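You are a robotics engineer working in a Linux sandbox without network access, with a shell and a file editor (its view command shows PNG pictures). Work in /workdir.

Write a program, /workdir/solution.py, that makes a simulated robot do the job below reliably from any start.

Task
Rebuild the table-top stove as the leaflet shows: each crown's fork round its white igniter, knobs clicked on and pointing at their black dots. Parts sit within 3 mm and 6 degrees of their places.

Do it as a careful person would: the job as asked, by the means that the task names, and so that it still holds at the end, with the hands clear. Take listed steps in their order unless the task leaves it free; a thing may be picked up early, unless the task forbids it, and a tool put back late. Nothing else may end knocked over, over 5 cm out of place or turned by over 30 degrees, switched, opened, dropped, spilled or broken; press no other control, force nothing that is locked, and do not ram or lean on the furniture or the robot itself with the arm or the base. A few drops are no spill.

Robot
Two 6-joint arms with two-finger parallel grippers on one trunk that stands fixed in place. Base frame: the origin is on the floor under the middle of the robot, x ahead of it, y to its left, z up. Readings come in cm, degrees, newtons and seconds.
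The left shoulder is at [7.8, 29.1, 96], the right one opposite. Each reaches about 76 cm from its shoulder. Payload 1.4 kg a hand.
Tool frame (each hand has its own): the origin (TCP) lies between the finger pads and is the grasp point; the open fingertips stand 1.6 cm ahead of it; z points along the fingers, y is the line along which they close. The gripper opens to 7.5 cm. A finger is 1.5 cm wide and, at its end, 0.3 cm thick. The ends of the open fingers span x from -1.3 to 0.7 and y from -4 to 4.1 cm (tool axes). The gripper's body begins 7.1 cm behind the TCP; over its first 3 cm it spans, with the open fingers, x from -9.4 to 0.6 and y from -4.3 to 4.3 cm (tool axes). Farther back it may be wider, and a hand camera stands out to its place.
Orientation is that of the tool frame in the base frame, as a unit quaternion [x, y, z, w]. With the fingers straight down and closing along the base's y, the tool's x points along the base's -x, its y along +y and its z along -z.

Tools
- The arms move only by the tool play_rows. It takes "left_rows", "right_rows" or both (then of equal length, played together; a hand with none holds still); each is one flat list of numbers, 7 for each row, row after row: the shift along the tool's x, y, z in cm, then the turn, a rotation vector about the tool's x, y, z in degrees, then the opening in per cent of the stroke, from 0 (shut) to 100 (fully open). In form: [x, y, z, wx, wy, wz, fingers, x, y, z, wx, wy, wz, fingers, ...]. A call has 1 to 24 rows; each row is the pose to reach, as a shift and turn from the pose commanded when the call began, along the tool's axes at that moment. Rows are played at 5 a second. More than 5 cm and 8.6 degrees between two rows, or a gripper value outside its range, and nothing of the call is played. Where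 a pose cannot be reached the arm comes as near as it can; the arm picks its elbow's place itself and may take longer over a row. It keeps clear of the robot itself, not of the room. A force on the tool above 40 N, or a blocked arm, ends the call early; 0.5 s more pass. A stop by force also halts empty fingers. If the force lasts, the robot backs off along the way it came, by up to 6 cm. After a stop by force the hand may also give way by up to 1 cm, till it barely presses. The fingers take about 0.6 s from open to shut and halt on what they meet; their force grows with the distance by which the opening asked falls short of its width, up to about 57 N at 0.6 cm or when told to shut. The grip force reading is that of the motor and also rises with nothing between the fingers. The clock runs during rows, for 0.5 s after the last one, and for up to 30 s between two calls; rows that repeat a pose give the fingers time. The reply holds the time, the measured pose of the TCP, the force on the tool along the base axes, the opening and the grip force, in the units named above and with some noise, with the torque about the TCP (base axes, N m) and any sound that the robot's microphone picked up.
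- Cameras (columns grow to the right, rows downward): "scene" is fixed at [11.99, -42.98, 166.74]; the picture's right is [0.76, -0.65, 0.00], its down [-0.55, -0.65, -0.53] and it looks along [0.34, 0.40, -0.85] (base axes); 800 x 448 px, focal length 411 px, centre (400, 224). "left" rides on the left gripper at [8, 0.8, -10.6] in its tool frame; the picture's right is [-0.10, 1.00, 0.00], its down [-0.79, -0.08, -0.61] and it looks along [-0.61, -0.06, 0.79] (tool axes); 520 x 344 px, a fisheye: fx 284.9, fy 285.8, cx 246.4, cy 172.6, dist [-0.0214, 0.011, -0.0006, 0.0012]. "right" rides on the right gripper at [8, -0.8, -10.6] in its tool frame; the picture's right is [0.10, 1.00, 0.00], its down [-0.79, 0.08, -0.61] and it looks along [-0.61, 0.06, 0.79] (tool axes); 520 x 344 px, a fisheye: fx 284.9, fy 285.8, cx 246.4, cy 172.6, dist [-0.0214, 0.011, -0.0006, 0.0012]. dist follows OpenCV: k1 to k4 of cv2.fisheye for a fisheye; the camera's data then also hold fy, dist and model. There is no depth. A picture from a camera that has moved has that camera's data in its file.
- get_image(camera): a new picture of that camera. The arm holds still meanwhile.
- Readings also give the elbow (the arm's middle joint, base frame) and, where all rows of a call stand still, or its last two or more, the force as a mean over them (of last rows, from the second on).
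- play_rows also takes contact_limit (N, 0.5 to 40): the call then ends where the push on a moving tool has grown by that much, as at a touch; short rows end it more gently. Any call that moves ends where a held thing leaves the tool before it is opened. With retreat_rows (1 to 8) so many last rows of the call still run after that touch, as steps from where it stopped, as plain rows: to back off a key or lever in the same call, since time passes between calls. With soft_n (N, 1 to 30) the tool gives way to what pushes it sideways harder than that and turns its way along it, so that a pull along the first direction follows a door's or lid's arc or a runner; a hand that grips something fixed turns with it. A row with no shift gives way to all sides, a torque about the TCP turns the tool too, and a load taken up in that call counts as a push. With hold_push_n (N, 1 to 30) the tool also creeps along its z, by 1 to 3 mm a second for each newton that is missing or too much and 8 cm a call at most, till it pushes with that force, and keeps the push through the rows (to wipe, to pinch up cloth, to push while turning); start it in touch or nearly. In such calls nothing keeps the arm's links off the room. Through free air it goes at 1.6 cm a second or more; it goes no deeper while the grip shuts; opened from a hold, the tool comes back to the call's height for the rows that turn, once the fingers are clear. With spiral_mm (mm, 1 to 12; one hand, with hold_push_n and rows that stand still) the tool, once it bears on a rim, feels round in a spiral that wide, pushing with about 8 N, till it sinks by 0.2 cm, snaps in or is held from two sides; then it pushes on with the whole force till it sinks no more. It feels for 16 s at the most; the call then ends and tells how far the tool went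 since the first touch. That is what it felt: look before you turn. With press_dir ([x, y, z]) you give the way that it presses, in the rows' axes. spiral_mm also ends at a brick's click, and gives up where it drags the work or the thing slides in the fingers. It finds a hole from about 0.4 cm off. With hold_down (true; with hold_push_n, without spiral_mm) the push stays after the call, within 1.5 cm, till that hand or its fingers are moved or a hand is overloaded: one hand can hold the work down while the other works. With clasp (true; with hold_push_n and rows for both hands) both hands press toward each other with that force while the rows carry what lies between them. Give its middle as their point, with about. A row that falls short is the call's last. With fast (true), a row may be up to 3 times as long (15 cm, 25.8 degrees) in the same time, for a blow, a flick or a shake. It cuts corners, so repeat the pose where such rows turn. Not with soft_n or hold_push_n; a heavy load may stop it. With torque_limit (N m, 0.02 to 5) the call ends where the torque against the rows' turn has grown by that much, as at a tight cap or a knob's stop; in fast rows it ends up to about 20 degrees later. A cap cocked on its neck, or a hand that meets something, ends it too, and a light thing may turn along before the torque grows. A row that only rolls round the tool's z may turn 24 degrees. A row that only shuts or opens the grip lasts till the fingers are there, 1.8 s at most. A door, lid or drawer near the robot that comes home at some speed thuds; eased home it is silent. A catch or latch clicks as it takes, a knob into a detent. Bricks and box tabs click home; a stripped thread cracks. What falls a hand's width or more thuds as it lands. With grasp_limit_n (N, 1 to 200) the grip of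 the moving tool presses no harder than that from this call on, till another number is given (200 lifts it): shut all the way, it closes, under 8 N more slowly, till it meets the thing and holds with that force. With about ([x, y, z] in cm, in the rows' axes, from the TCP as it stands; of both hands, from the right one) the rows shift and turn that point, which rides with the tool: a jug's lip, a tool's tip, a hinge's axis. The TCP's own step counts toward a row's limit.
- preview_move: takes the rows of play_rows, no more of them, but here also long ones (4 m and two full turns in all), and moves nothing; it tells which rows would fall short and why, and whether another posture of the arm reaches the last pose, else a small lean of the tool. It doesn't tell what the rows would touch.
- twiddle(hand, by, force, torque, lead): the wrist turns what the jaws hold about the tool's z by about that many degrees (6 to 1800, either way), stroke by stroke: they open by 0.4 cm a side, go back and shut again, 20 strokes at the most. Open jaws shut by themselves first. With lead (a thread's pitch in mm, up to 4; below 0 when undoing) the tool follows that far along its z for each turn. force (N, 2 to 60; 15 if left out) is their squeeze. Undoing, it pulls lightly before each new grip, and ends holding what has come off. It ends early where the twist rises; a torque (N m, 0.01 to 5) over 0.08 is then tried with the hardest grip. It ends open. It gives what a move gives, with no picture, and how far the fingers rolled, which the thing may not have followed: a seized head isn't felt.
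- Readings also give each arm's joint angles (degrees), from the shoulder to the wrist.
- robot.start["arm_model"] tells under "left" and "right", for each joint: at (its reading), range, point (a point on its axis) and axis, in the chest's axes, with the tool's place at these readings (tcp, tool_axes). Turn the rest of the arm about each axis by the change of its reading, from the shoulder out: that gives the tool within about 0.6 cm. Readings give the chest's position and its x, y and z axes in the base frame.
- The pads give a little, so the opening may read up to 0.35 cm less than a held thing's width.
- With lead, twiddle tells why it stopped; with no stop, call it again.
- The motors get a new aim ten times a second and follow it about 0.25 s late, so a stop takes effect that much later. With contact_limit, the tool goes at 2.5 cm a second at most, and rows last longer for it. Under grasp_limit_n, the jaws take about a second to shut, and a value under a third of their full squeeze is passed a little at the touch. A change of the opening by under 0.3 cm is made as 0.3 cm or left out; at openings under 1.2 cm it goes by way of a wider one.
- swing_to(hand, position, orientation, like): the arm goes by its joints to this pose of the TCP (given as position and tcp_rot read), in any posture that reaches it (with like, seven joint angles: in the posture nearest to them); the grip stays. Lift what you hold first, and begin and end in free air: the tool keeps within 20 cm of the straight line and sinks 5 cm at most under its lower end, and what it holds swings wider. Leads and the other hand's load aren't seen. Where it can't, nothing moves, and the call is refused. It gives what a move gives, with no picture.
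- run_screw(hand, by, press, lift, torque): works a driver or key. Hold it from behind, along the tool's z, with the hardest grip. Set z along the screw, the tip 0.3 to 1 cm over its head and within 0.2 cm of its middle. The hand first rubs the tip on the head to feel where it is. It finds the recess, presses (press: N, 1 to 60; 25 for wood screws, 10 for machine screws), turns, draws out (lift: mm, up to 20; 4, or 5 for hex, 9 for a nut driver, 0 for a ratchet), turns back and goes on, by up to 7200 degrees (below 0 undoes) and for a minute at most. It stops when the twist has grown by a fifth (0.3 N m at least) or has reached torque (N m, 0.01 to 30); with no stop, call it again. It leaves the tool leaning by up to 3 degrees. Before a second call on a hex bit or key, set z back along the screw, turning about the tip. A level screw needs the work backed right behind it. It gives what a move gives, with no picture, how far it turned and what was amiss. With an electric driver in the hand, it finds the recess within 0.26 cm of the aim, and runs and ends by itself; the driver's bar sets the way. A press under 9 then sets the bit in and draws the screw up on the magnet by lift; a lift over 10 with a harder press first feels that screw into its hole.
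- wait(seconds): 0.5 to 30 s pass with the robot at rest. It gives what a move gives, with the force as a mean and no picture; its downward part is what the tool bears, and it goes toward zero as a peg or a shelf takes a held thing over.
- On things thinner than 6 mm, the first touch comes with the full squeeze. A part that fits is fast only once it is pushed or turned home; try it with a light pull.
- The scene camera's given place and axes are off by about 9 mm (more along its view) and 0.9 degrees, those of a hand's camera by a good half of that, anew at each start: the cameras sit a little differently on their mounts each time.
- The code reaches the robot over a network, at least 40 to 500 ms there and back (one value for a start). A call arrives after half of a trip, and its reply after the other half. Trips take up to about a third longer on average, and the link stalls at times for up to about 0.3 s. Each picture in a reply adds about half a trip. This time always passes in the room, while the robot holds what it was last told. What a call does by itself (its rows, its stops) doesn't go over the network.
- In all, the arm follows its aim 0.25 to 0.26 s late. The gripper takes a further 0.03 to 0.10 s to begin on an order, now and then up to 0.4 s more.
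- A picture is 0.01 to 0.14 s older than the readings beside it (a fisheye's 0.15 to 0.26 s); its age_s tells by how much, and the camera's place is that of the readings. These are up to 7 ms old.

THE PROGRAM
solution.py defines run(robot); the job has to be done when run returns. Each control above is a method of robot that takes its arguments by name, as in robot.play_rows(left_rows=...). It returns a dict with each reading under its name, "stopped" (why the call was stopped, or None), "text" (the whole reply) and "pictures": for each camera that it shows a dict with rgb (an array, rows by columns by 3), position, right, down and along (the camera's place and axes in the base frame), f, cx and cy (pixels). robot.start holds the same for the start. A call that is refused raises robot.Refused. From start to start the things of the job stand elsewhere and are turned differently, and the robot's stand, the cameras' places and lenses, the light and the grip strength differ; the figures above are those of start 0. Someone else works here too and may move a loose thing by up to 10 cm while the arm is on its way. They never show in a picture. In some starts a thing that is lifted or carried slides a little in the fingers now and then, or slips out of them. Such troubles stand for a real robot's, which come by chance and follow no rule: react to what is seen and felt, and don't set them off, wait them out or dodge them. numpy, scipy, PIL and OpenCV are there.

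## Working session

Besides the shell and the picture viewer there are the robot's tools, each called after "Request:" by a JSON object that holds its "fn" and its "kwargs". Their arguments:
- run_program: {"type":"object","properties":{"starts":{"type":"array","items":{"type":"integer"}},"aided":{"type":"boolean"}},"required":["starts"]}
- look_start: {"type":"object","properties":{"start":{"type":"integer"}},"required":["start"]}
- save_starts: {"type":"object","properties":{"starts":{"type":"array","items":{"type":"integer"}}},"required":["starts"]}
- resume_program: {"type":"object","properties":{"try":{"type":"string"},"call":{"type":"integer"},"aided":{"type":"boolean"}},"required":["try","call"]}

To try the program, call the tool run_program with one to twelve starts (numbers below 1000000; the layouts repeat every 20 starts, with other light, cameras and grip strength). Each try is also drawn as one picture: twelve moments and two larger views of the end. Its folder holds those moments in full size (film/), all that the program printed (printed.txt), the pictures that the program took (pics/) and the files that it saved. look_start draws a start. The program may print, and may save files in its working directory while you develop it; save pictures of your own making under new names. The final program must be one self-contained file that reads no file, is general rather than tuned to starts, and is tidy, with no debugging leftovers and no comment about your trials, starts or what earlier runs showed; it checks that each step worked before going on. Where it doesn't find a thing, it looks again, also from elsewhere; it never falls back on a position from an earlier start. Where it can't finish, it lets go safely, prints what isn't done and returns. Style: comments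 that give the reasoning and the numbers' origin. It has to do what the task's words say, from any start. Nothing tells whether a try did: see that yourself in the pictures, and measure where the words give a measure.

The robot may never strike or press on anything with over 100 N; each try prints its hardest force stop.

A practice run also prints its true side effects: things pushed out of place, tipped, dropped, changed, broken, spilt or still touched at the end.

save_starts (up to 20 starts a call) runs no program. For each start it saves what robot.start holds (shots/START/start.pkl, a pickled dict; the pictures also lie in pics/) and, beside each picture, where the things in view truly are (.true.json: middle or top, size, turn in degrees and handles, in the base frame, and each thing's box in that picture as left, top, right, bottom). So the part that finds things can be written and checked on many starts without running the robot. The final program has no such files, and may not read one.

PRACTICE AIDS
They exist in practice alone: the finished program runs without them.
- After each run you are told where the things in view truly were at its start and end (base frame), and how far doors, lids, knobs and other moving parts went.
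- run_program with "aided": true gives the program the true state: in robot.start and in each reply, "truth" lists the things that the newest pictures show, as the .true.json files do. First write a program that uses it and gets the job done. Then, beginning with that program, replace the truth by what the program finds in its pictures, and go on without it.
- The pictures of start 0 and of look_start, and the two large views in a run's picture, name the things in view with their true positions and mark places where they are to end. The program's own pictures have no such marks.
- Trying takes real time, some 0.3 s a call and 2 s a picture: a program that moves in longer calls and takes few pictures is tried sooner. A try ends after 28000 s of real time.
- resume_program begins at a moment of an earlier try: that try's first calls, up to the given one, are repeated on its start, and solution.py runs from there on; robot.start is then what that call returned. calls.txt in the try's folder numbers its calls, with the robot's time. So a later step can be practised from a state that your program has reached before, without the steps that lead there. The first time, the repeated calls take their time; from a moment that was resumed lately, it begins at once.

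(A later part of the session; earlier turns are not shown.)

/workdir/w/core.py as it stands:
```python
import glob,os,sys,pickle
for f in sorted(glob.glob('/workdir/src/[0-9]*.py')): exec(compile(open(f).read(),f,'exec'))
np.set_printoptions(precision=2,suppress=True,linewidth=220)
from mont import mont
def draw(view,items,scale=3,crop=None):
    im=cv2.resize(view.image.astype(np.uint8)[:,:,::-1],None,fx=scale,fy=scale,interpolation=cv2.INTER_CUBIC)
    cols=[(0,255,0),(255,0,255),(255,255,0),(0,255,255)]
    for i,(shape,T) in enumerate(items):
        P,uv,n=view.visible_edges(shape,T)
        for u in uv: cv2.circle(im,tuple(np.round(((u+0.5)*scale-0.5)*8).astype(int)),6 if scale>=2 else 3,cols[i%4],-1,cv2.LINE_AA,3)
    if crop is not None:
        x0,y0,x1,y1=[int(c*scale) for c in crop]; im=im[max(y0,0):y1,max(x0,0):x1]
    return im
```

```bash
cd /workdir && cat src/30_arm.py src/40_plan.py
```

```text
# ----------------------------------------------------------------------------------------------
# An arm: its soft joints, its camera, and what the pictures teach about its errors.
# ----------------------------------------------------------------------------------------------

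STIFFNESS = np.array([80, 80, 80, 10, 10, 10])             # N m per radian, measured by pressing
FRICTION = np.array([0.14, 0.45, 0.45, 0.25, 0.17, 0.25])  # degrees by which a joint trails its aim
STROKE = 7.5
ROW_SHIFT, ROW_TURN = 3.5, 7.0                             # well under what a row may take
BLOCKED = np.array([3, 3, 3, 6, 6, 6])                     # degrees of lag, twice the most in free air

# What stands between the joint readings and the fingers' pose in the stove's frame: the stove's
# x, y, z and yaw, each joint's offset, the hand's offset, and a rest that changes from pose to pose.
UNKNOWNS = np.array([60, 0, 78.75, 0, 0, 0, 0, 0, 0, 0, 0.2, 0, -0.35, 0, 0, 0, 0, 0, 0, 0, 0, 0])
DOUBTS = np.array([8, 10, 1, 5, 2, 2, 2, 2, 2, 2, 0.4, 0.4, 0.4, 1.5, 1.5, 1.5, 0.12, 0.12, 0.12, 0.3, 0.3, 0.3])
STOVE_SEEN = 0.46  # share of the stove's edges: a right fit finds 0.5 to 0.8, a wrong one about 0.3


class Setback(Exception):
    """A step did not work out; the message says what was seen or felt."""


class Arm:
    def __init__(self, robot, name):
        self.robot, self.name, self.side = robot, name, 1 if name == 'left' else -1
        self.read(robot.start)
        self.aim, self.adrift = self.q, True  # the commanded joint angles; whether they are only guessed
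        self.sag, self.winding, self.opening = np.zeros(6), np.zeros(6), 100.0
        self.unknowns, self.covariance = UNKNOWNS.astype(float), np.diag(DOUBTS ** 2)
        self.held = self.taken = None  # a Part, its place in the tool's frame; its place there at the grasp
        self.clicked = False           # whether a click was heard since the grasp
        self.oriented = False          # whether it knows where the stove stands
        self.mishaps = []              # the tool's poses at setbacks
        self.mount, self.mount_seen = None, -1.0  # the camera's pose in the tool's frame; how well that is borne out
        self.fit_mount(View(robot.start['pictures'][name]))

    def read(self, reply):
        name = self.name
        self.told = pose(reply[f'{name}_position'], Rotation.from_quat(reply[f'{name}_tcp_rot']).as_matrix())
        self.width = reply[f'{name}_width']
        # The angles come rounded to 0.1 degrees; the position, read to 0.1 mm, sharpens them.
        q = np.delete(reply[f'{name}_joint angles'], 2)
        J, miss = jacobian(self.side, q)[:3], unstep(inverse(forward(self.side, q)) @ self.told)[:3]
        self.q = q + J.T @ np.linalg.solve(J @ J.T + 0.02 * np.eye(3), miss)

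    def tool(self, q=None, change=0.0):
        """The fingers' true pose in the stove's frame, now or at other joint readings."""
        u = self.unknowns + change
        return inverse(upright(*u[:4])) @ forward(self.side, (self.q if q is None else q) + u[4:10]) @ step(u[10:16] + u[16:])

    def solve(self, goals):
        """Joint readings for poses in the stove's frame, the reach left over, and the margin to the joints' ends."""
        u = self.unknowns
        q, spare = joints_for(self.side, upright(*u[:4]) @ goals @ inverse(step(u[10:16] + u[16:])))
        q = q - u[4:10]
        return q, spare, np.minimum(q - LOWEST, HIGHEST - q).min(-1)

    def reaches(self, goal):
        _, spare, margin = self.solve(goal)
        return spare > 0.25 and margin > 1.5

    def joints(self, goal):
        if not self.reaches(goal):
            raise Setback(f'the {self.name} arm cannot reach {goal[:3, 3].round(1)}')
        return self.solve(goal)[0]

    # Moving

    def play(self, path):
        """Takes the aim through these joint angles, with rows in between where a step is too long."""
        aims = [self.aim]
        for q in np.clip(path, LOWEST + 0.5, HIGHEST - 0.5):
            aims += list(np.linspace(aims[-1], q, 2 + int(self.rows_between(aims[-1], q) / 1.15))[1:])
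        for rows in np.array_split(aims[1:], -(-len(aims[1:]) // 24)):
            back, before = inverse(forward(self.side, self.aim)), self.q
            numbers = [float(x) for q in rows for x in (*unstep(back @ forward(self.side, q)), self.opening)]
            try:
                reply = self.robot.play_rows(**{f'{self.name}_rows': numbers})
            except self.robot.Refused as refusal:
                raise Setback(f'a move was refused: {refusal}')
            self.read(reply)
            self.forget(norm(self.q - before))
            self.aim = rows[-1]
            self.clicked |= any(sound in reply['text'] for sound in ('snap', 'click'))
            if reply['stopped']:
                self.aim, self.winding, self.adrift = self.q, np.zeros(6), True
                raise Setback(f"the {self.name} arm was stopped: {reply['stopped']}")

    def rows_between(self, a, b):
        change = unstep(inverse(forward(self.side, a)) @ forward(self.side, b))
        return max(norm(change[:3]) / ROW_SHIFT, norm(change[3:]) / ROW_TURN)

    def rows_along(self, curve, pace=1.0):
        """Joint angles along curve(0..1), easing in and out, in steps that a row may take."""
        length = 12 * max(self.rows_between(curve(k / 12), curve((k + 1) / 12)) for k in range(12)) / pace
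        speeds = np.r_[0.25, 0.6, np.ones(max(0, int(np.ceil(length - 1.7)))), 0.6, 0.25]
        return np.array([curve(s) for s in np.cumsum(speeds) / speeds.sum()])

    def swing(self, q):
        """Goes to joint angles in free air. Unlike rows, this sets the aim outright."""
        T = forward(self.side, q)
        try:
            self.read(self.robot.swing_to(hand=self.name, position=T[:3, 3].tolist(), like=np.insert(q, 2, 0).tolist(),
                                          orientation=Rotation.from_matrix(T[:3, :3]).as_quat().tolist()))
        except self.robot.Refused as refusal:
            raise Setback(f'a swing was refused: {refusal}')
        self.aim, self.adrift = q, False

    def wound(self, q, forces):
        """By how much each joint's aim has to lead it to put forces (N, stove's axes) on the held part."""
        J = jacobian(self.side, q)
        levers = np.degrees(J[:3].T) + np.cross(J[3:].T, self.held.place[:3, 3])
        return np.degrees(np.asarray(forces, float) @ self.tool(q)[:3, :3] @ levers.T / 100 / STIFFNESS)

    def follow(self, curve, pace=1.0, free=True):
        """Moves along a curve of joint readings, aiming beyond it by what friction, load and sag hold back."""
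        first, last = self.aim - curve(0.0), self.sag + FRICTION * np.tanh((curve(1.0) - curve(0.5)) / 0.1)
        if self.held:
            last += self.wound(curve(1.0), (0, 0, self.held.kind.weight))
        self.winding = np.zeros(6)
        self.play(self.rows_along(lambda s: curve(s) + first + (last - first) * min(1.0, 3 * s), pace))
        if free:
            lag = self.aim - self.q - last
            if (np.abs(lag) > BLOCKED).any():
                self.play([self.q + self.sag])
                raise Setback(f'something holds the {self.name} arm back')
            self.sag = np.clip(self.sag + 0.4 * np.clip(lag, -1, 1), -1.2, 1.2)

    def move(self, goal, tolerance=None, upward=0.4, pace=0.4, free=True):
        """Moves the fingers straight to a pose, then corrects till they are read within tolerance of it."""
        start, q = self.tool(), self.joints(goal)
        twist = unstep(inverse(start) @ goal)
        self.follow(lambda s: self.solve(start @ step(s * twist))[0], pace, free)
        for _ in range(3 if tolerance else 0):
            miss = self.tool()[:3, 3] - goal[:3, 3]
            if norm(miss * (1, 1, upward)) < tolerance:
                break
            self.play([self.aim + np.clip(q - self.q, -1.5, 1.5)])

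    def press(self, forces):
        """Pushes with each of these forces in turn (N, stove's axes), on top of the aim without a push.

        Offsetting the aim along the push would make the soft arm skid, so each joint is wound up
        by just the torque that the force asks of it.
        """
        windings = self.wound(self.q, forces)
        slack, self.winding = self.aim - self.winding, windings[-1]
        self.play(slack + windings)

    def fingers(self, width):
        opening = float(np.clip(100 * width / STROKE, 0, 100))
        if opening != self.opening:
            self.opening = opening
            self.play([self.aim, self.aim])

    def grips(self, kind):
        """Whether the opening is that of this kind of part; the pads give by up to 0.35 cm."""
        return self.opening == 0 and -0.5 < self.width - kind.width < 0.25

    # Looking

    def fit_mount(self, view):
        """Finds the camera's place on the hand from the outlines of the open fingers."""
        outlines, told = finger_outlines(self.width), inverse(view.told) @ self.told
        # Their long edges run side by side and are easily mixed up, so it begins from several guesses.
        for guess in itertools.product((0, -0.6, 0.6), (0, -0.6, 0.6), (0, -1.2, 1.2)):
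            if self.mount_seen < 0.8:  # a right fit finds 0.7 to 0.9 of the edges, a wrong one about 0.5
                back = pose(guess) @ told
                match = fit([(view, outlines, lambda x: step(x) @ back)], (0.6,) * 3 + (0.5,) * 3, 20, 90)
                if match.support[0] > self.mount_seen:
                    self.mount, self.mount_seen = inverse(step(match.x) @ back), match.support[0]

    def forget(self, travel):
        """Lets the pose-bound rest of the errors fade as the joints travel (degrees)."""
        keep = np.r_[np.ones(16), np.full(6, np.exp(-travel / 30 - 0.05))]
        drift = (1 - keep[-1] ** 2) * np.r_[np.full(4, 0.02), np.full(6, 0.05), np.zeros(6), DOUBTS[16:]] ** 2
        self.unknowns *= keep
        self.covariance = self.covariance * np.outer(keep, keep) + np.diag(drift)

    def doubt(self):
        """The covariance of the tool's pose along its own axes, and the gain from there to the unknowns."""
        back = inverse(self.tool())
        H = np.stack([unstep(back @ self.tool(change=d)) for d in np.eye(len(UNKNOWNS)) * 0.01], axis=1) / 0.01
        spread = H @ self.covariance @ H.T
        return spread, self.covariance @ H.T @ np.linalg.inv(spread)

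    def believe(self, tool):
        """Changes the unknowns in the likeliest way that puts the tool at this pose."""
        for _ in range(3):
            self.unknowns += self.doubt()[1] @ unstep(inverse(self.tool()) @ tool)

    def dress(self, view, tool, things):
        """Tells a view where it was taken from and what stands in it."""
        hand = inverse(self.mount)
        view.room = hand @ inverse(tool)
        view.blockers = [(hand_shape(self.width), hand), (STOVE, view.room), (LEAFLET, view.room)]
        view.blockers += [(part.shape, view.room @ part.place) for part in things]
        if self.held:
            view.blockers.append((self.held.shape, hand @ self.held.place))

    def fit_stove(self, view, tool, things, prior, reach, tries):
        self.dress(view, tool, things)
        return fit([(view, STOVE, lambda x: inverse(tool @ step(x) @ self.mount))], prior, reach, tries)

    def find_stove(self, view, things):
        """Looks for the burner plates all over the table, and takes the pose that fits the stove best."""
        def improve(tool, station):
            # The plate's place in the picture is known, the turn about it is not.
            pivot = inverse(tool) @ upright(BURNER_X, station, 0)
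            H = np.stack([unstep(pivot @ step(d) @ inverse(pivot)) for d in np.diag((0.8, 0.8, 1, 3, 3, 4))], axis=1)
            match = self.fit_stove(view, tool, things, H @ H.T, 22, 32)
            return match.support[0] * min(1, match.count[0] / 400), tool @ step(match.x), station

        tool = self.tool()
        self.dress(view, tool, [])
        view.blockers = view.blockers[:1]
        plates = view.ring_scores((-22, 28, -36, 36), PLATE_TOP, [(4.9, 5.3, 5.7)])[0][:6]
        found = [improve(upright(BURNER_X, station, 0, yaw) @ pose((-x, -y, 0)) @ tool, station)
                 for (_, x, y), station, yaw in itertools.product(plates, STATIONS, (-4, 4))]
        for count in (6, 3):
            found = [improve(*guess[1:]) for guess in sorted(found, key=lambda guess: -guess[0])[:count]]
        support, tool, _ = max(found, key=lambda guess: guess[0], default=(0, None, 0))
        self.oriented = support > STOVE_SEEN and self.mount_seen > 0.6
        if self.oriented:
            self.covariance[:4, :4] += np.diag(DOUBTS[:4] ** 2)
            self.believe(tool)

    def fix(self, view, things):
        """Learns the hand's pose from the stove in a picture, if enough of it shows."""
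        for widen, reach, tries in ((1, 10, 24), (3, 30, 100)):
            spread, gain = self.doubt()
            match = self.fit_stove(view, self.tool(), things, widen ** 2 * spread, reach, tries)
            if match.count[0] > 110 and match.support[0] > STOVE_SEEN:
                self.believe(self.tool() @ step(match.x))
                self.covariance += gain @ (match.covariance - spread) @ gain.T
                break
        if match.count[0] > 300 and match.support[0] < 0.8 * STOVE_SEEN:
            self.oriented = False
            raise Setback('the stove is not where it was')
        self.dress(view, self.tool(), things)

    def hold(self, part, place):
        self.held, self.taken, self.clicked = part.at(place), place, False

    def fit_load(self, view):
        """Finds how the held part sits in the fingers. Tells whether it could."""
        def near(place, prior, reach, tries):
            # Between two flat pads a part can slide along them and turn, but hardly move across them.
            along = unit(np.cross((0, 1, 0), place[:3, 2]))
            pads = pose((0, 0, 0.5), np.c_[along, (0, 1, 0), np.cross(along, (0, 1, 0))])
            rest = inverse(pads) @ place
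            match = fit([(view, self.held.shape, lambda x: inverse(self.mount) @ pads @ step(x) @ rest)], prior, reach, tries)
            return match.support[0], pads @ step(match.x) @ rest

        # A dark part hardly stands out from the fingers and glare can drown a knob's mark, so the pose
        # at the grasp counts till a slide, and after that a spin as well, fits plainly better.
        # A part slides by its weight, downwards; along the line of sight the picture tells little.
        firm, taken = (0.06, 0.07, 0.08, 0.6, 1.2, 1.8), self.taken
        support, place = near(taken, firm, 6, 8)
        for spin in (0.3, 7):
            if support < 0.72:
                other, moved = near(near(taken, (0.15, 0.1, 0.5, 1, 8, spin), 24, 80)[1], firm, 6, 8)
                if other > max(support + 0.08, 0.5):
                    support, place, self.taken = other, moved, moved
        self.held.place, self.held.support = place, support
        return support > 0.35

    def picture(self):
        """A picture is a quarter of a second old when it comes, so the arm has to have come to rest before."""
        self.read(self.robot.wait(seconds=0.5))
        return View(self.robot.get_image(camera=self.name)['pictures'][self.name])


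# ----------------------------------------------------------------------------------------------
# Planning. The burners lie so far out that the fingers have to tilt forward to reach them, and a
# part must be taken with the tilt and the side that its seat will ask for. Where that can't be
# done as the part lies, it is first set down elsewhere or turned, or passed to the other arm.
# ----------------------------------------------------------------------------------------------

HEADINGS, TILTS = np.arange(0, 360, 15), np.r_[0:40:5, 40:66:2]
HOVER = 4.5    # over a grip: the fingers then clear every part, and the camera sees the part well
REGRASP = 5.0  # the cost of setting a part down on the way
SPOTS = ([(x, y) for x in (-20, -17) for y in range(-28, 29, 4)]
         + [(x, y) for x in (-12, -6, 0) for y in (-35, -30, -26, 26, 30, 35)])  # where parts may be set down
TABLE_TOP = (-24, 30, -42, 42)


class Obstacles:
    """All that stands on the table, as upright blocks with round corners."""

    def __init__(self, parts):
        # x, y, half length, half width, corner radius, top
        blocks = [(20, 0, 43, 200, 5, -STOVE_HEIGHT), (-0.15, 0, 10.3, 20.9, 0.5, 0), (24, 0, 9, 21.5, 2, 24)]
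        for y in STATIONS:
            blocks += [(BURNER_X, y, 0, 0, 5.33, PLATE_TOP), (SPINDLE_X, y, 0, 0, 0.3, 1.36)]
        for part in parts:
            x, y, z = part.place[:3, 3]
            blocks.append((x, y, 0, 0, part.kind.radius, z + part.kind.height))
            if part.kind.fork:
                blocks.append((*carry(part.place, (-part.kind.radius - 0.6, 0, 0))[:2], 0, 0, 0.9, z + 0.5))
        self.blocks = np.array(blocks)

    def gaps(self, points):
        """The distances from points (..., 3) to each block."""
        b = self.blocks
        aside = norm(np.maximum(np.abs(points[..., None, :2] - b[:, :2]) - b[:, 2:4], 0)) - b[:, 4]
        above = points[..., None, 2] - b[:, 5]
        return np.where((aside > 0) & (above > 0), np.hypot(aside, above), np.maximum(aside, above))

    def round_hand(self, tools, width, floor=-np.inf):
        """The room round the hand at these poses. The fingers may come near what is lower than floor."""
        points, radii = hand_points(width)
        gaps = self.gaps(points @ np.swapaxes(tools[..., :3, :3], -1, -2) + tools[..., None, :3, 3]) - radii[:, None]
        return np.where((radii[:, None] == 0) & (self.blocks[:, 5] < floor), np.inf, gaps).min((-1, -2))

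    def round_part(self, kind, place):
        """The room beside a part that stands at this pose, whatever its turn."""
        higher = self.blocks[:, 5] > place[2, 3] + 0.1
        return self.gaps(place[:3, 3] - (0, 0, 50))[higher].min() - kind.radius - kind.fork

    def round_load(self, part, tools):
        """The room under a held part with the hand at these poses."""
        rim = carry(part.place, [r * (part.kind.radius + part.kind.fork) * level(a) for a in range(0, 360, 30) for r in (0.5, 1)])
        return self.gaps(rim @ np.swapaxes(tools[..., :3, :3], -1, -2) + tools[..., None, :3, 3]).min((-1, -2))


def grip_costs(arm, kind, place, obstacles, grips):
    """How awkward it is for this arm to hold a part at this pose with each grip; inf if it can't."""
    tools = place @ grips
    (q, spare, margin), (_, spare_over, margin_over) = arm.solve(tools), arm.solve(shifted(tools, (0, 0, HOVER)))
    spare, margin = np.minimum(spare, spare_over), np.minimum(margin, margin_over)
    can = (spare > 0.45) & (margin > 4)
    room = np.zeros(can.shape)
    room[can] = obstacles.round_hand(tools[can], kind.width + 2 * kind.approach, place[2, 3] + 0.6)
    # A stretched arm leaves no play for a part that has slid, and a tilted hand sees it only flatly.
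    tilt = 180 - np.degrees(np.arccos(np.clip(tools[..., 2, 2], -1, 1)))
    cost = (1.5 * np.maximum(0, 2.5 - spare) + 0.1 * np.maximum(0, 15 - margin) + 4 * np.maximum(0, 1.6 - room)
            + (tilt / 35) ** 2 + 0.8 * np.maximum(0, tilt - 52) + (q[..., 5] / 110) ** 2 + (q[..., 0] / 45) ** 2)
    for mishap in arm.mishaps:  # what went wrong once is better tried another way
        alike = (tools[..., :3, :3] * mishap[:3, :3]).sum((-1, -2)) > 1 + 2 * np.cos(np.radians(12))
        cost += 2.5 * (alike & (norm(tools[..., :2, 3] - mishap[:2, 3]) < 3))
    return np.where(can & (room > 0.35), cost, np.inf)


def spots_for(part, obstacles):
    """Places on the table to set this part down, its own among them, each with a cost."""
    spots = []
    for x, y in [part.place[:2, 3], *SPOTS]:
        spot = upright(x, y, -STOVE_HEIGHT)
        room = obstacles.round_part(part.kind, spot)
        edge = min(x - TABLE_TOP[0], TABLE_TOP[1] - x, y - TABLE_TOP[2], TABLE_TOP[3] - y) - part.kind.radius
        if room > 0.5 and edge > 0:
            spots.append((spot, 0.04 * norm(spot[:2, 3] - part.place[:2, 3]) + max(0, 2 - room) + 0.3 * max(0, 3 - edge)))
    return spots


class Plan:
    """The next move of a part: which arm takes it how, and where it goes."""

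    def __init__(self, cost, part, arm, heading, tilt, skew, target, final):
        self.cost, self.part, self.arm, self.target, self.final = cost, part, arm, target, final
        self.taking, self.holding = part.kind.grip(heading, tilt, skew), part.kind.grip(heading, tilt)


def plan_for(part, home, arms, obstacles):
    """The cheapest way to bring a part home, with one stop on the way at most. None if there is none."""
    kind, count = part.kind, len(HEADINGS)
    grips = np.array([[[kind.grip(heading, tilt, skew) for tilt in TILTS] for heading in HEADINGS] for skew in kind.skews])
    sides = np.array([kind.grip_cost(heading) for heading in HEADINGS])[:, None]
    turned = (np.arange(count)[:, None] + np.arange(count)) % count

    def costs(place):
        """Indexed by arm, by the part's turn from this pose, by heading and by tilt."""
        return np.array([grip_costs(arm, kind, place, obstacles, grips[0])[turned] for arm in arms])

    def cheapest(total, target, final):
        a, k, h, t = np.unravel_index(total.argmin(), total.shape)
        return Plan(total.min(), part, arms[a], HEADINGS[h], TILTS[t], kind.skews[takes[a, :, h, t].argmin()],
                    target @ upright(0, 0, 0, HEADINGS[k]), final)

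    takes = np.array([grip_costs(arm, kind, part.level(), obstacles, grips) for arm in arms])
    takes += np.abs(kind.skews)[:, None, None] / 6 + sides
    take = takes.min(1, keepdims=True)
    seat = 2 * costs(home)  # the seat asks for more care than the table
    seat[:, HEADINGS % (kind.period or 1) != 0] = np.inf
    plans = [cheapest(take + seat, home, True)]
    if plans[0].cost > seat.min() + REGRASP:
        for spot, cost in spots_for(part, obstacles):
            stop = costs(spot)
            onward = (stop + sides + seat.min(1, keepdims=True)).min((0, 2, 3))
            plans.append(cheapest(take + 0.5 * stop + (onward + cost + REGRASP)[:, None, None], spot, False))
    best = min(plans, key=lambda plan: plan.cost)
    return best if np.isfinite(best.cost) else None
```

```bash
cd /workdir && cat src/50_job.py
```

```text
# ----------------------------------------------------------------------------------------------
# The job.
# ----------------------------------------------------------------------------------------------

# The leaflet's order: crowns, discs, pan supports, knobs.
STEPS = [*zip(CROWNS, STATIONS), *zip(DISCS, STATIONS), *itertools.product((SUPPORT, KNOB), STATIONS)]

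# Poses of the left hand in the base frame (x, y, z, heading, tilt); the right hand's are their mirror images.
OVERVIEWS = [(38, 10, 104, -12, 15), (42, 14, 100, -30, 25), (40, 22, 102, -20, 20), (36, 4, 102, -30, 10)]
REST = (28, 42, 100, 0, 0)  # beside the table, out of the other arm's way

# Spots to look at (x, y in the stove's frame, left half): the table round the stove; its top and the far corners.
SIGHTS, MORE_SIGHTS = [(-19, 6), (-21, 31), (-8, 35), (8, 33)], [(-5, 4), (0, 15), (19, 33)]
STOVE_TOP = (-12, 12, -23, 23)

# Shifts (along and across the hand's heading) for further tries at a seat. A low camera tells
# distances less well than directions, so these go mainly along the heading.
PECKS = [(0, 0), (0.12, 0), (-0.12, 0), (0, 0.1), (0, -0.1), (0.24, 0), (-0.24, 0), (0.36, 0), (-0.36, 0)]
ALLOWED = (0.27, 0.27, 5, 5)  # sideways, height, lean, turn: the task's 3 mm and 6 degrees, less the camera's doubt


def mirrored(side, x, y, z, heading, tilt):
    return pose((x, side * y, z), leaning(side * heading, tilt))


def raised(T, height):
    return shifted(T, (0, 0, height))


class Job:
    def __init__(self, robot):
        self.arms = [Arm(robot, 'left'), Arm(robot, 'right')]
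        self.active = None           # the arm that is over the table
        self.loose, self.seated = [], {}
        self.origin = None           # the tool's pose when it took the part that it holds
        self.last_seen = {}          # for each kind, where one of them went missing

    def parts(self, but=None):
        return [part for part in (*self.loose, *self.seated.values()) if part is not but]

    def obstacles(self, but=None):
        return Obstacles(self.parts(but))

    # Getting about

    def travel(self, arm, q):
        """Goes to joint readings q, in an arch that is just high enough to clear everything."""
        if self.active not in (None, arm):
            self.park()
        self.active = arm
        if arm.adrift:
            arm.swing(arm.q)
        start, obstacles, ways = arm.q, self.obstacles(), []
        for arch in (0, 3, 6, 10, 15, 22):
            def curve(s, arch=arch):
                return start + s * (q - start) + arch * (1 - (2 * s - 1) ** 4) * np.array([0, -1, 0, 0.7, 0, 0])
            tools = np.array([arm.tool(curve(s)) for s in np.linspace(0, 1, 31)])
            room = obstacles.round_hand(tools, max(arm.width, arm.opening * STROKE / 100))
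            if arm.held:
                room = np.minimum(room, obstacles.round_load(arm.held, tools))
            # The soft joints lag by a cm or so, which matters less where the hand is slow: at both ends.
            ends = [room[i] - 0.3 + 0.2 * norm(tools[:, :2, 3] - tools[i, :2, 3]) for i in (0, -1)]
            ways.append((min(0.0, (room - np.minimum(2.2, np.minimum(*ends))).min()) - 0.02 * arch, curve))
        arm.follow(max(ways, key=lambda way: way[0])[1])

    def park(self):
        arm = self.active
        if arm:
            self.travel(arm, joints_for(arm.side, mirrored(arm.side, *REST))[0])
            self.active = None

    def rise(self, arm, height):
        """Lifts the hand straight up, drawing it in a little if the arm is too stretched for that."""
        tool = arm.tool()
        goals = [shifted(tool, (-back, 0, height)) for back in (0, 0.3, 0.6, 1.2)]
        arm.move(next(filter(arm.reaches, goals), goals[0]), pace=0.5)

    # Looking

    def look(self, arm):
        view = arm.picture()
        arm.fix(view, self.parts())
        return view

    def lose(self, part):
        self.loose = [other for other in self.loose if other is not part]
        self.last_seen[part.kind] = part.place[:2, 3]

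    def scan(self, view, fallen=None):
        """Brings the list of loose parts up to date. A fallen kind is looked for on the stove too."""
        bare = view.without(self.loose)
        found = detect(bare)
        for z in (0, PLATE_TOP) if fallen else ():
            found += [new for new in detect(bare, z, STOVE_TOP, [fallen]) if not any(map(new.overlaps, found))]
        for old in self.loose:
            rivals = [new for new in found if new.overlaps(old)]
            if rivals and type(rivals[0].kind) is type(old.kind) and rivals[0].apart(old) < 1.5:
                old.learn(rivals[0])
                found.remove(rivals[0])
                continue
            # Glare can hide a part from the search, so its outline is tried once more where it lay.
            there = refine(view, old, (0.4, 0.4, 0.2, 0.5, 0.5, 3), 8)
            if rivals or (there.shown > 0.85 and there.distance < 34 and there.support < PART_SEEN):
                self.lose(old)
        self.loose += found

    def survey(self, x, y, aside=0, fallen=None):
        """Looks down on a spot as steeply as an arm can, with the heading turned aside by so much."""
        arm = self.active if self.active and abs(y) < 4 else self.arms[int(y < 0)]
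        heading = bearing((x, y) - carry(inverse(upright(*arm.unknowns[:4])), turret(arm.side))[:2]) + arm.side * aside
        for tilt in range(5, 55, 5):
            # What lies 17 cm ahead of the fingers shows in the middle of the picture's free half.
            goal = pose((x, y, -STOVE_HEIGHT), leaning(heading, tilt)) @ pose((0, 0, -17))
            if arm.reaches(goal) and self.obstacles().round_hand(goal, STROKE) > 2.5:
                arm.opening = 100.0
                self.travel(arm, arm.joints(goal))
                self.scan(self.look(arm), fallen)
                return

    def explore(self):
        """Finds the stove with each arm's camera, from one high place after another, and the parts round it."""
        self.loose = []
        for arm in self.arms[::-1]:
            self.park()
            for place in OVERVIEWS:
                arm.swing(joints_for(arm.side, mirrored(arm.side, *place))[0])
                self.active, view = arm, arm.picture()
                arm.fit_mount(view)
                arm.find_stove(view, self.parts())
                if arm.oriented:
                    break
            else:
                raise Setback(f'the {arm.name} camera does not find the stove')
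            arm.fix(view, self.parts())
            self.scan(view)
            for x, y in SIGHTS:
                self.survey(x, arm.side * y)

    def search(self, kind, aside):
        """Looks round till all parts of this kind are known, beginning where one was last seen."""
        x, y = self.last_seen.get(kind, (-18, 0))
        spots = [(a, side * b) for a, b in SIGHTS + MORE_SIGHTS for side in (1, -1)]
        for spot in [(x, y), *sorted(spots, key=lambda spot: (spot[1] * y < 0, np.hypot(spot[0] - x, spot[1] - y)))]:
            if sum(part.kind is kind for part in self.parts()) < sum(step[0] is kind for step in STEPS):
                self.survey(*spot, aside, kind if kind in self.last_seen else None)

    def close_up(self, view, part):
        """Measures a part in a near picture; its size there also tells the table's height."""
        near = refine(view, part.at(part.level()), (0.25, 0.25, 0.25, 0.7, 0.7, 3), 10)
        if near.support < PART_SEEN:
            self.lose(part)
            raise Setback(f'the {part.kind.name} is not where it was')
        part.place = near.level()

    def inspect(self, arm):
        """Looks at the held part and at the stove in one picture. Gives the part in the stove's frame."""
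        kind = arm.held.kind
        if not arm.grips(kind):
            raise Setback(f'the {kind.name} is no longer in the grip')
        if not arm.fit_load(self.look(arm)):
            raise Setback(f'the {kind.name} cannot be made out in the grip')
        return arm.held.at(arm.tool() @ arm.held.place)

    def sitting(self, view, part):
        """How a part that was let go at this pose has come to sit."""
        firm = (0.15, 0.15, 0.15, 2, 2, 3)
        near = refine(view, part, firm, 8)
        if near.support < 0.65:
            far = refine(view, refine(view, part, (0.7, 0.7, 0.6, 7, 7, 9), 22, 60), firm, 6)
            if far.support > near.support + 0.12:
                return far
        return near

    # Handling

    def take(self, plan):
        arm, part, kind, planned = plan.arm, plan.part, plan.part.kind, plan.part.level()
        arm.opening = min(100.0, 100 * (kind.width + 2 * kind.approach) / STROKE)
        self.travel(arm, arm.joints(raised(planned @ plan.taking, HOVER)))
        view, part.distance = self.look(arm), np.inf
        self.scan(view)
        if part not in self.loose or part.kind is not kind or abs(part.misfit(planned)[3]) > 12:
            raise Setback(f'the {kind.name} does not lie as it was seen before')
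        self.close_up(view, part)
        arm.move(raised(part.place @ plan.taking, 0.3), 0.35)
        for tries_left in (3, 2, 1, 0):
            self.close_up(self.look(arm), part)
            miss = (part.place @ plan.taking - arm.tool())[:3, 3]
            if norm(miss) < (0.22 if tries_left else 0.45):
                break
            if not tries_left:
                raise Setback(f'the fingers do not get to the {kind.name}')
            arm.move(part.place @ plan.taking, 0.15, upward=1.0)
        place = inverse(arm.tool()) @ part.place @ plan.taking @ inverse(plan.holding)
        arm.fingers(0)
        if not arm.grips(kind):
            raise Setback(f'the fingers closed to {arm.width} cm, which is not the {kind.name}')
        self.loose.remove(part)
        arm.hold(part, place)
        self.origin = arm.tool()
        if kind is KNOB and any(norm((part.place - kind.home(y))[:3, 3]) < 0.6 for y in STATIONS):
            self.pull_off(arm)
        self.rise(arm, HOVER)

    def pull_off(self, arm):
        """Pulls a knob off its spindle, harder step by step, so that the arm springs up no more than it must."""
        height = arm.tool()[2, 3]
        for force in range(4, 32, 3):
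            arm.press([(0, 0, force)] * 2)
            if arm.tool()[2, 3] - height > 1.5 + 0.05 * force:  # the links bend by 0.5 mm for each N
                return
        arm.press([(0, 0, f) for f in range(28, -1, -4)])
        raise Setback('the knob does not come off')

    def let_go(self, arm):
        """Hands the part's weight over, so that the arm doesn't spring up, then opens and rises."""
        kind = arm.held.kind
        arm.press([(0, 0, -kind.weight)])
        arm.held = None
        arm.fingers(kind.width + 1.4 * kind.approach)
        self.rise(arm, HOVER)

    def lower(self, arm, spot):
        """Lowers the part from a little over a spot till it stands there, and leaves it."""
        arm.move(raised(spot, 0.6) @ inverse(arm.held.place), 0.4)
        arm.move(raised(spot, -0.4) @ inverse(arm.held.place), pace=0.15, free=False)
        arm.press([(0, 0, -2 - arm.held.kind.weight)] * 2)
        part = arm.held.at(upright(*(arm.tool() @ arm.held.place)[:2, 3], spot[2, 3], yaw_of(spot)))
        self.loose.append(part)
        self.let_go(arm)

    def set_down(self, arm, spot):
        kind = arm.held.kind
        self.travel(arm, arm.joints(raised(spot, HOVER) @ inverse(arm.held.place)))
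        view = self.look(arm)
        arm.fit_load(view)
        self.scan(view)
        if self.obstacles().round_part(kind, spot) < 0:
            raise Setback(f'something now lies where the {kind.name} was to be set down')
        self.lower(arm, spot)

    def line_up(self, arm, target):
        """Holds the part at a pose over its seat, to within about half the play that the seat leaves."""
        for _ in range(3):
            arm.move(target @ inverse(arm.held.place), 0.08, pace=0.25)
            if (np.abs(self.inspect(arm).misfit(target)) < (0.12, 0.35, 1.5, 1.5)).all():
                return

    def push_in(self, arm, target):
        """Lowers the part into its seat and rubs it in lightly. Gives the part as it sits then."""
        arm.move(raised(target, -0.1) @ inverse(arm.held.place), pace=0.1, free=False)
        rub = [1.5 * level(a) + (0, 0, -5) for a in range(0, 360, 45)]
        arm.press([(0, 0, -2), (0, 0, -4), *rub, (0, 0, -5), (0, 0, -3), (0, 0, -1)])
        return self.inspect(arm)

    def click(self, arm, home):
        """Presses a knob harder step by step till it clicks. Tells whether it is fast."""
        force = 1
        for more in (9, 13, 17, 21, 26, 32):  # a push fit takes up to 25 N
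            if not arm.clicked:
                arm.press([(0, 0, -f) for f in (*np.linspace(force, more, 4)[1:], more)])
                force = more
        arm.press([(0, 0, -f) for f in np.linspace(force, 1, 8)[1:]])
        if not arm.clicked:
            arm.press([(0, 0, f) for f in (1, 2, 3, 4, 4)])  # it takes 5 N or more to pull one off
        return arm.clicked or self.inspect(arm).misfit(home)[1] < 0.25

    def seat(self, arm, home):
        kind = arm.held.kind
        self.travel(arm, arm.joints(raised(home, HOVER - 0.5) @ inverse(arm.held.place)))
        self.inspect(arm)
        heading = turn(z=bearing(-arm.tool()[:3, 0]))
        for peck in PECKS:
            target = shifted(home, heading[:, :2] @ peck)
            for entry in kind.entries:
                self.line_up(arm, raised(target, entry + 0.35))
            aside, above, lean, turned = self.push_in(arm, target).misfit(home)
            if kind is not KNOB and above < 0.22:
                break
            # A knob clicks on at any turn and is fast from then on, so its turn has to be right by now.
            if kind is KNOB and above < kind.entries[0] - 0.3 and (arm.clicked or abs(turned) < 2.5) and self.click(arm, home):
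                break
            self.rise(arm, 1.0)
        else:
            raise Setback(f'the {kind.name} does not go into its seat')
        part = arm.held.at(home)
        self.let_go(arm)
        part = self.sitting(self.look(arm), part)
        if part.support < 0.35:
            self.lose(part)
            raise Setback(f'the {kind.name} is not seen in its seat')
        if (np.abs(part.misfit(home)) > ALLOWED).any():
            self.loose.append(part)
            raise Setback(f'the {kind.name} sits askew')
        return part

    def clear_hand(self, setback):
        """After a setback: puts back what the hand still holds, and gets it clear."""
        print(f'Setback: {setback}.')
        arm = self.active
        if arm:
            arm.mishaps.append(arm.tool())
        for patient in (True, True, False) if arm else ():  # what is held fast has to be let go where it is
            try:
                if patient and arm.held and arm.grips(arm.held.kind):
                    if norm((arm.tool() - self.origin)[:3, 3]) > 1:
                        self.rise(arm, 2)
                        self.travel(arm, arm.joints(raised(self.origin, HOVER)))
                    self.lower(arm, self.origin @ arm.held.place)
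                else:
                    if arm.held:
                        self.lose(arm.held.at(arm.tool() @ arm.held.place))
                    arm.held = None
                    arm.fingers(max(arm.width + 1.0, 2.0))
                    self.rise(arm, 2)
                return
            except Setback as further:
                print(f'Setback: {further}.')

    def bring(self, kind, station):
        """Brings a part of this kind home, by way of other places and over setbacks."""
        asides = [0, 35, -35]
        for _ in range(16):
            try:
                if not all(arm.oriented for arm in self.arms):
                    self.explore()
                self.search(kind, asides[0])
                plans = [plan_for(part, kind.home(station), self.arms, self.obstacles(part))
                         for part in self.loose if part.kind is kind]
                plan = min(filter(None, plans), key=lambda plan: plan.cost, default=None)
                if not plan:
                    asides.pop(0)
                    if not asides:
                        return
                    continue
                self.take(plan)
                if plan.final:
                    self.seated[kind, station] = self.seat(plan.arm, plan.target)
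                    return
                self.set_down(plan.arm, plan.target)
            except Setback as setback:
                self.clear_hand(setback)

    def rebuild(self):
        for index, (kind, station) in enumerate(STEPS):
            # A burner is built from the bottom up, so nothing goes over a part that is missing.
            if kind is KNOB or all(step in self.seated for step in STEPS[:index] if step[1] == station):
                self.bring(kind, station)
        for _ in range(3):
            try:
                self.park()
            except Setback as setback:
                self.clear_hand(setback)


def run(robot):
    job = Job(robot)
    job.rebuild()
    for kind, station in STEPS:
        if (kind, station) not in job.seated:
            print(f'Not done: the {kind.name} of the {SIZES[STATIONS.index(station)]} burner.')
```

```bash
cd /workdir && cat w/dbg.py mk.sh && cat w/t42.py && cat w/t30.py && cat w/ov.py && ls runs | tail -40
```

```text
# ---- development logging (not part of the final program) ----
import pickle, time, traceback, functools, builtins
SPENT = {}; LOG = []; CALLS = []; CTX = []; NPIC = [0]; NCALL = [0]; LAST = {}; LINES = []; BRIEF = []
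np.set_printoptions(precision=2, suppress=True, linewidth=200)
def P(*a): LINES.append('  ' * len(CTX) + ' '.join(str(x) for x in a))
def print(*a): P(*a); BRIEF.append('c%d ' % NCALL[0] + ' '.join(str(x) for x in a))
def _wrap(cls, name, before=None, after=None, nest=False):
    f = getattr(cls, name, None)
    if f is None: return
    def g(*a, **k):
        if before: before(*a, **k)
        if nest: CTX.append(name)
        try: r = f(*a, **k)
        finally:
            if nest: CTX.pop()
        if after: after(r, *a, **k)
        return r
    setattr(cls, name, g)
class Spy:
    def __init__(s, robot): s._r = robot; s.start = robot.start; s.Refused = robot.Refused
    def __getattr__(s, n):
        f = getattr(s._r, n)
        def g(**k):
            t0 = time.time(); r = f(**k); NCALL[0] += 1; SPENT[n] = SPENT.get(n, 0) + time.time() - t0
            if n == 'get_image': NPIC[0] += 1
            if 'time' in r: LAST['r'] = r
            if 'truth' in r: LAST['truth'] = r['truth']
            for line in r.get('text', '').split('\n'):
                if 'heard' in line.lower(): (P if 'snap' in line else print)('SOUND', line[:160])
            if r.get('stopped'): print('STOP', r['stopped'][11:].replace('the ', ''))
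            return r
        return g
_wrap(Arm, 'fit_stove', after=lambda r, *a: LAST.update(m=r))
_wrap(Arm, 'play', after=lambda r, arm, path: CALLS.append(dict(call=NCALL[0], hand=arm.name, ctx=list(CTX), q=arm.q, aim=arm.aim, tool=arm.tool(), width=arm.width, force=LAST['r'][arm.name + '_ft_force'], rows=len(path))))
def _fix(r, arm, view, things):
    m = LAST['m']; r = m.count[0] > 110 and m.support[0] > STOVE_SEEN
    LOG.append(dict(n=NPIC[0], call=NCALL[0], hand=arm.name, ctx=list(CTX), room=view.room, mount=arm.mount, width=arm.width, tool=arm.tool(), q=arm.q, aim=arm.aim,
        things=[(KINDS.index(p.kind), p.place) for p in things], held=arm.held and (KINDS.index(arm.held.kind), arm.held.place), truth=LAST.get('truth'), fixed=r, sup=m.support[0], cnt=m.count[0], u=arm.unknowns.copy()))
    LAST['fix'] = '#%d c%d fix%s %.2f/%d d%.2f' % (NPIC[0], NCALL[0], '' if r else ' NO', m.support[0], m.count[0], norm(m.x[:3]))
    if not arm.held: P(LAST['fix'])
_wrap(Arm, 'fix', after=_fix)
def _load(r, arm, view, *a):
    T = arm.tool() @ arm.held.place; LOG[-1]['held'] = (KINDS.index(arm.held.kind), arm.held.place); LOG[-1]['taken'] = LAST['taken']
    P(LAST['fix'], 'load%s %.2f' % ('' if r else ' NO', arm.held.support), 'SLID' if arm.taken is not LAST['taken'] else '', unstep(inverse(arm.held.place) @ LAST['taken']).round(1), 'at', T[:3, 3], 'lean %.1f yaw %.1f w %.2f' % (lean_of(T), yaw_of(T), arm.width))
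_wrap(Arm, 'fit_load', before=lambda arm, v: LAST.update(taken=arm.taken), after=_load)
def _scan(r, job, view, *a):
    LOG[-1]['found'] = [(KINDS.index(p.kind), p.place) for p in job.loose]; P('loose', len(job.loose), ' '.join('%s(%.0f,%.0f%s)' % (''.join(w[0] for w in p.kind.name.split()), *p.place[:2, 3], '^' if p.place[2, 3] > -2 else '') for p in job.loose))
_wrap(Job, 'scan', after=_scan)
_wrap(Job, 'close_up', after=lambda r, job, view, part: (LOG[-1].update(found=[(KINDS.index(part.kind), part.place)]), P('close', part.place[:3, 3], '%.1f' % yaw_of(part.place), 'miss', (part.place @ LAST['plan'].taking - job.active.tool())[:3, 3])))
def _sit(r, job, view, part):
    LOG[-1].update(found=[(KINDS.index(r.kind), r.place)], home=part.place); P('SITS', r.kind.name, '%.2f' % r.support, np.round(r.misfit(part.place), 2))
_wrap(Job, 'sitting', after=_sit)
_wrap(Job, 'take', nest=True, before=lambda job, p: (LAST.update(plan=p), P('TAKE', p.part.kind.name, p.arm.name, p.part.place[:3, 3], 'tilt %d head %d cost %.1f' % (180 - lean_of(p.holding), bearing(-(p.part.place @ p.taking)[:3, 0]), p.cost), 'final' if p.final else p.target[:2, 3], 'c%d' % NCALL[0])))
for n in ('seat', 'set_down', 'clear_hand', 'survey', 'explore', 'click', 'push_in', 'lower', 'let_go'): _wrap(Job, n, nest=True, before=(lambda n: lambda *a, **k: P(n, 'c%d' % NCALL[0], np.round(a[1:4], 0) if n == 'survey' else ''))(n))
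_wrap(Arm, 'press', after=lambda r, arm, f: P('press %.0f' % -f[-1][2], (arm.tool() @ arm.held.place)[:3, 3] if arm.held else '', LAST['r'].get(arm.name + '_mean force', LAST['r'][arm.name + '_ft_force'])))
def _pic(r, arm):
    d = unstep(inverse(forward(arm.side, LAST['q0'])) @ forward(arm.side, arm.q)); LAST.setdefault('creep', []).append(d)
_wrap(Arm, 'picture', before=lambda arm: LAST.update(q0=arm.q), after=_pic)
_run = run
def run(robot):
    t0 = time.time()
    try: _run(Spy(robot))
    except Exception: print(traceback.format_exc())
    finally:
        pickle.dump(dict(log=LOG, calls=CALLS, creep=LAST.get('creep'), truth=robot.start.get('truth')), open('log.pkl', 'wb'))
        open('log.txt', 'w').write('\n'.join(LINES) + '\n')
        builtins.print(' | '.join(b.replace('Setback: the ', '')[:60] for b in BRIEF if 'was stopped' not in b)[:700]); builtins.print('calls', NCALL[0], 'pics', NPIC[0], 'robot time', LAST['r']['time'], 'real %.0f' % (time.time() - t0))
#!/bin/sh
cd /workdir && cat src/*.py w/dbg.py $* > solution.py && python -m py_compile solution.py
from t30 import *
def fake_arm(e):
    arm=Arm.__new__(Arm); arm.side=1 if e['hand']=='left' else -1; arm.name=e['hand']; arm.unknowns=e['u'].copy(); arm.mount=e['mount']; arm.width=e['width']; arm.q=e['q']; arm.opening=0; arm.mishaps=[]
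    arm.held=e['held'] and Part(KINDS[e['held'][0]],e['held'][1]); return arm
if __name__=='__main__':
  for r,n,c0 in (('016_start13',93,403),('016_start17',92,409),('016_start15',94,423)):
    run,L,pics=load(r); e=[e for e in L['log'] if e['n']==n][-1]; arm=fake_arm(e); arm.held.place=e['taken']
    start=[c for c in L['calls'] if c['call']==c0][0]['q']; q=[c for c in L['calls'] if c['call']==c0+1][0]['q']; ob=Obstacles(things_of(e))
    print(r,start,q)
    for arch in (0,3,6,10,15,22):
        curve=lambda s: start+s*(q-start)+arch*(1-(2*s-1)**4)*np.array([0,-1,0,0.7,0,0])
        tools=np.array([arm.tool(curve(s)) for s in np.linspace(0,1,31)])
        rh=ob.round_hand(tools,0.67); rl=ob.round_load(arm.held,tools); room=np.minimum(rh,rl)
        ends=[room[i]-0.3+0.2*norm(tools[:,:2,3]-tools[i,:2,3]) for i in (0,-1)]
        print(arch,'%.2f'%(min(0.0,(room-np.minimum(2.2,np.minimum(*ends))).min())-0.02*arch),'load',rl[14:].round(1),'hand',rh[14:].min().round(1))
# replay scan on logged pictures
from ov import *
def things_of(e):
    return [Part(KINDS[k],p.copy()) for k,p in e['things']]
def dressed(e,pics,parts):
    v=View(picture(pics[e['n']-1])); v.room=e['room']; hand=inverse(e['mount'])
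    v.blockers=[(hand_shape(e['width']),hand),(STOVE,v.room),(LEAFLET,v.room)]+[(p.shape,v.room@p.place) for p in parts]
    return v
if __name__=='__main__':
    run,L,pics=load(sys.argv[1]); name=sys.argv[2]
    for n in map(int,sys.argv[3:]):
        e=[e for e in L['log'] if e['n']==n][-1]; parts=things_of(e); v=dressed(e,pics,parts)
        loose=[p for p in parts if p.place[2,3]<-2]
        found=detect(v.without(loose))
        print('#',n,'eye',inverse(v.room)[:3,3],[(p.kind.name,p.place[:3,3].round(1),round(p.support,2)) for p in found])
        for old in loose:
            if name in old.kind.name:
                t=refine(v,old,(0.4,0.4,0.2,0.5,0.5,3),8); t2=refine(v,old,(0.4,0.4,0.2,0.5,0.5,3),16,40)
                print('  ',old.kind.name,old.place[:3,3],'->',t.place[:3,3],'sup %.2f shown %.2f d %.1f'%(t.support,t.shown,t.distance),'| wide',t2.place[:3,3],'%.2f'%t2.support)
# usage: ov.py RUN n1 n2 ... [-z zoom] [-raw]
from core import *
import json
def load(run):
    run=sorted(glob.glob('/workdir/runs/%s*'%run))[0]
    L=pickle.load(open(run+'/log.pkl','rb'))
    pics=[f for f in sorted(glob.glob(run+'/pics/*.png'),key=lambda f:int(os.path.basename(f).split('_')[0])) if not os.path.basename(f).startswith('000_')]
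    return run,L,pics
def picture(f):
    d=json.load(open(f[:-4]+'.json')); d['rgb']=cv2.imread(f)[:,:,::-1].copy(); return d
def view_of(e,pics):
    v=View(picture(pics[e['n']-1])); v.room=e['room']; hand=inverse(e['mount'])
    v.blockers=[(hand_shape(e['width']),hand),(STOVE,v.room),(LEAFLET,v.room)]+[(KINDS[k].shape,v.room@p) for k,p in e['things']]
    if e['held']: v.blockers.append((KINDS[e['held'][0]].shape,hand@e['held'][1]))
    return v
if __name__=='__main__':
    a=sys.argv[1:]; raw='-raw' in a; z=float(a[a.index('-z')+1]) if '-z' in a else 0
    ns=[int(x) for x in a[1:(a.index('-z') if '-z' in a else None)] if x[0]!='-']
    run,L,pics=load(a[0]); ims=[]
    for n in ns:
        e=[e for e in L['log'] if e['n']==n][-1]; v=view_of(e,pics); hand=inverse(e['mount'])
        items=[(STOVE,v.room)]+([(KINDS[e['held'][0]].shape,hand@e['held'][1])] if e['held'] else [])+[(KINDS[k].shape,v.room@p) for k,p in e.get('found',[])]
        if z:
            u=v.pixels(carry(hand,(0.3,0,1.0))); w,h=int(380/z),int(250/z); u=np.round(u)
            im=draw(v,[] if raw else items,z,(u[0]-w,u[1]-h,u[0]+w,u[1]+h))
        else: im=draw(v,[] if raw else items,1.5)
        im=np.ascontiguousarray(im[::-1,::-1]); cv2.putText(im,'#%d'%n,(5,20),0,0.7,(0,255,255),2); ims.append(im)
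    H=max(i.shape[0] for i in ims); W=max(i.shape[1] for i in ims); ims=[np.pad(i,((0,H-i.shape[0]),(0,W-i.shape[1]),(0,0))) for i in ims]
    if len(ims)>1 and len(ims)%2: ims.append(0*ims[0])
    cv2.imwrite('/workdir/w/a.png',np.vstack([np.hstack(ims[i:i+2]) for i in range(0,len(ims),2)]))
009_start7
010_start3
012_start3
013_start1
013_start10
013_start12
013_start13
013_start14
013_start15
013_start3
013_start4
013_start5
013_start6
013_start8
013_start9
014_start1
014_start12
014_start13
014_start14
014_start15
014_start16
014_start17
014_start18
014_start19
014_start4
014_start6
014_start9
015_start9
016_start1
016_start12
016_start13
016_start14
016_start15
016_start16
016_start17
016_start18
016_start19
016_start4
016_start6
016_start8
```

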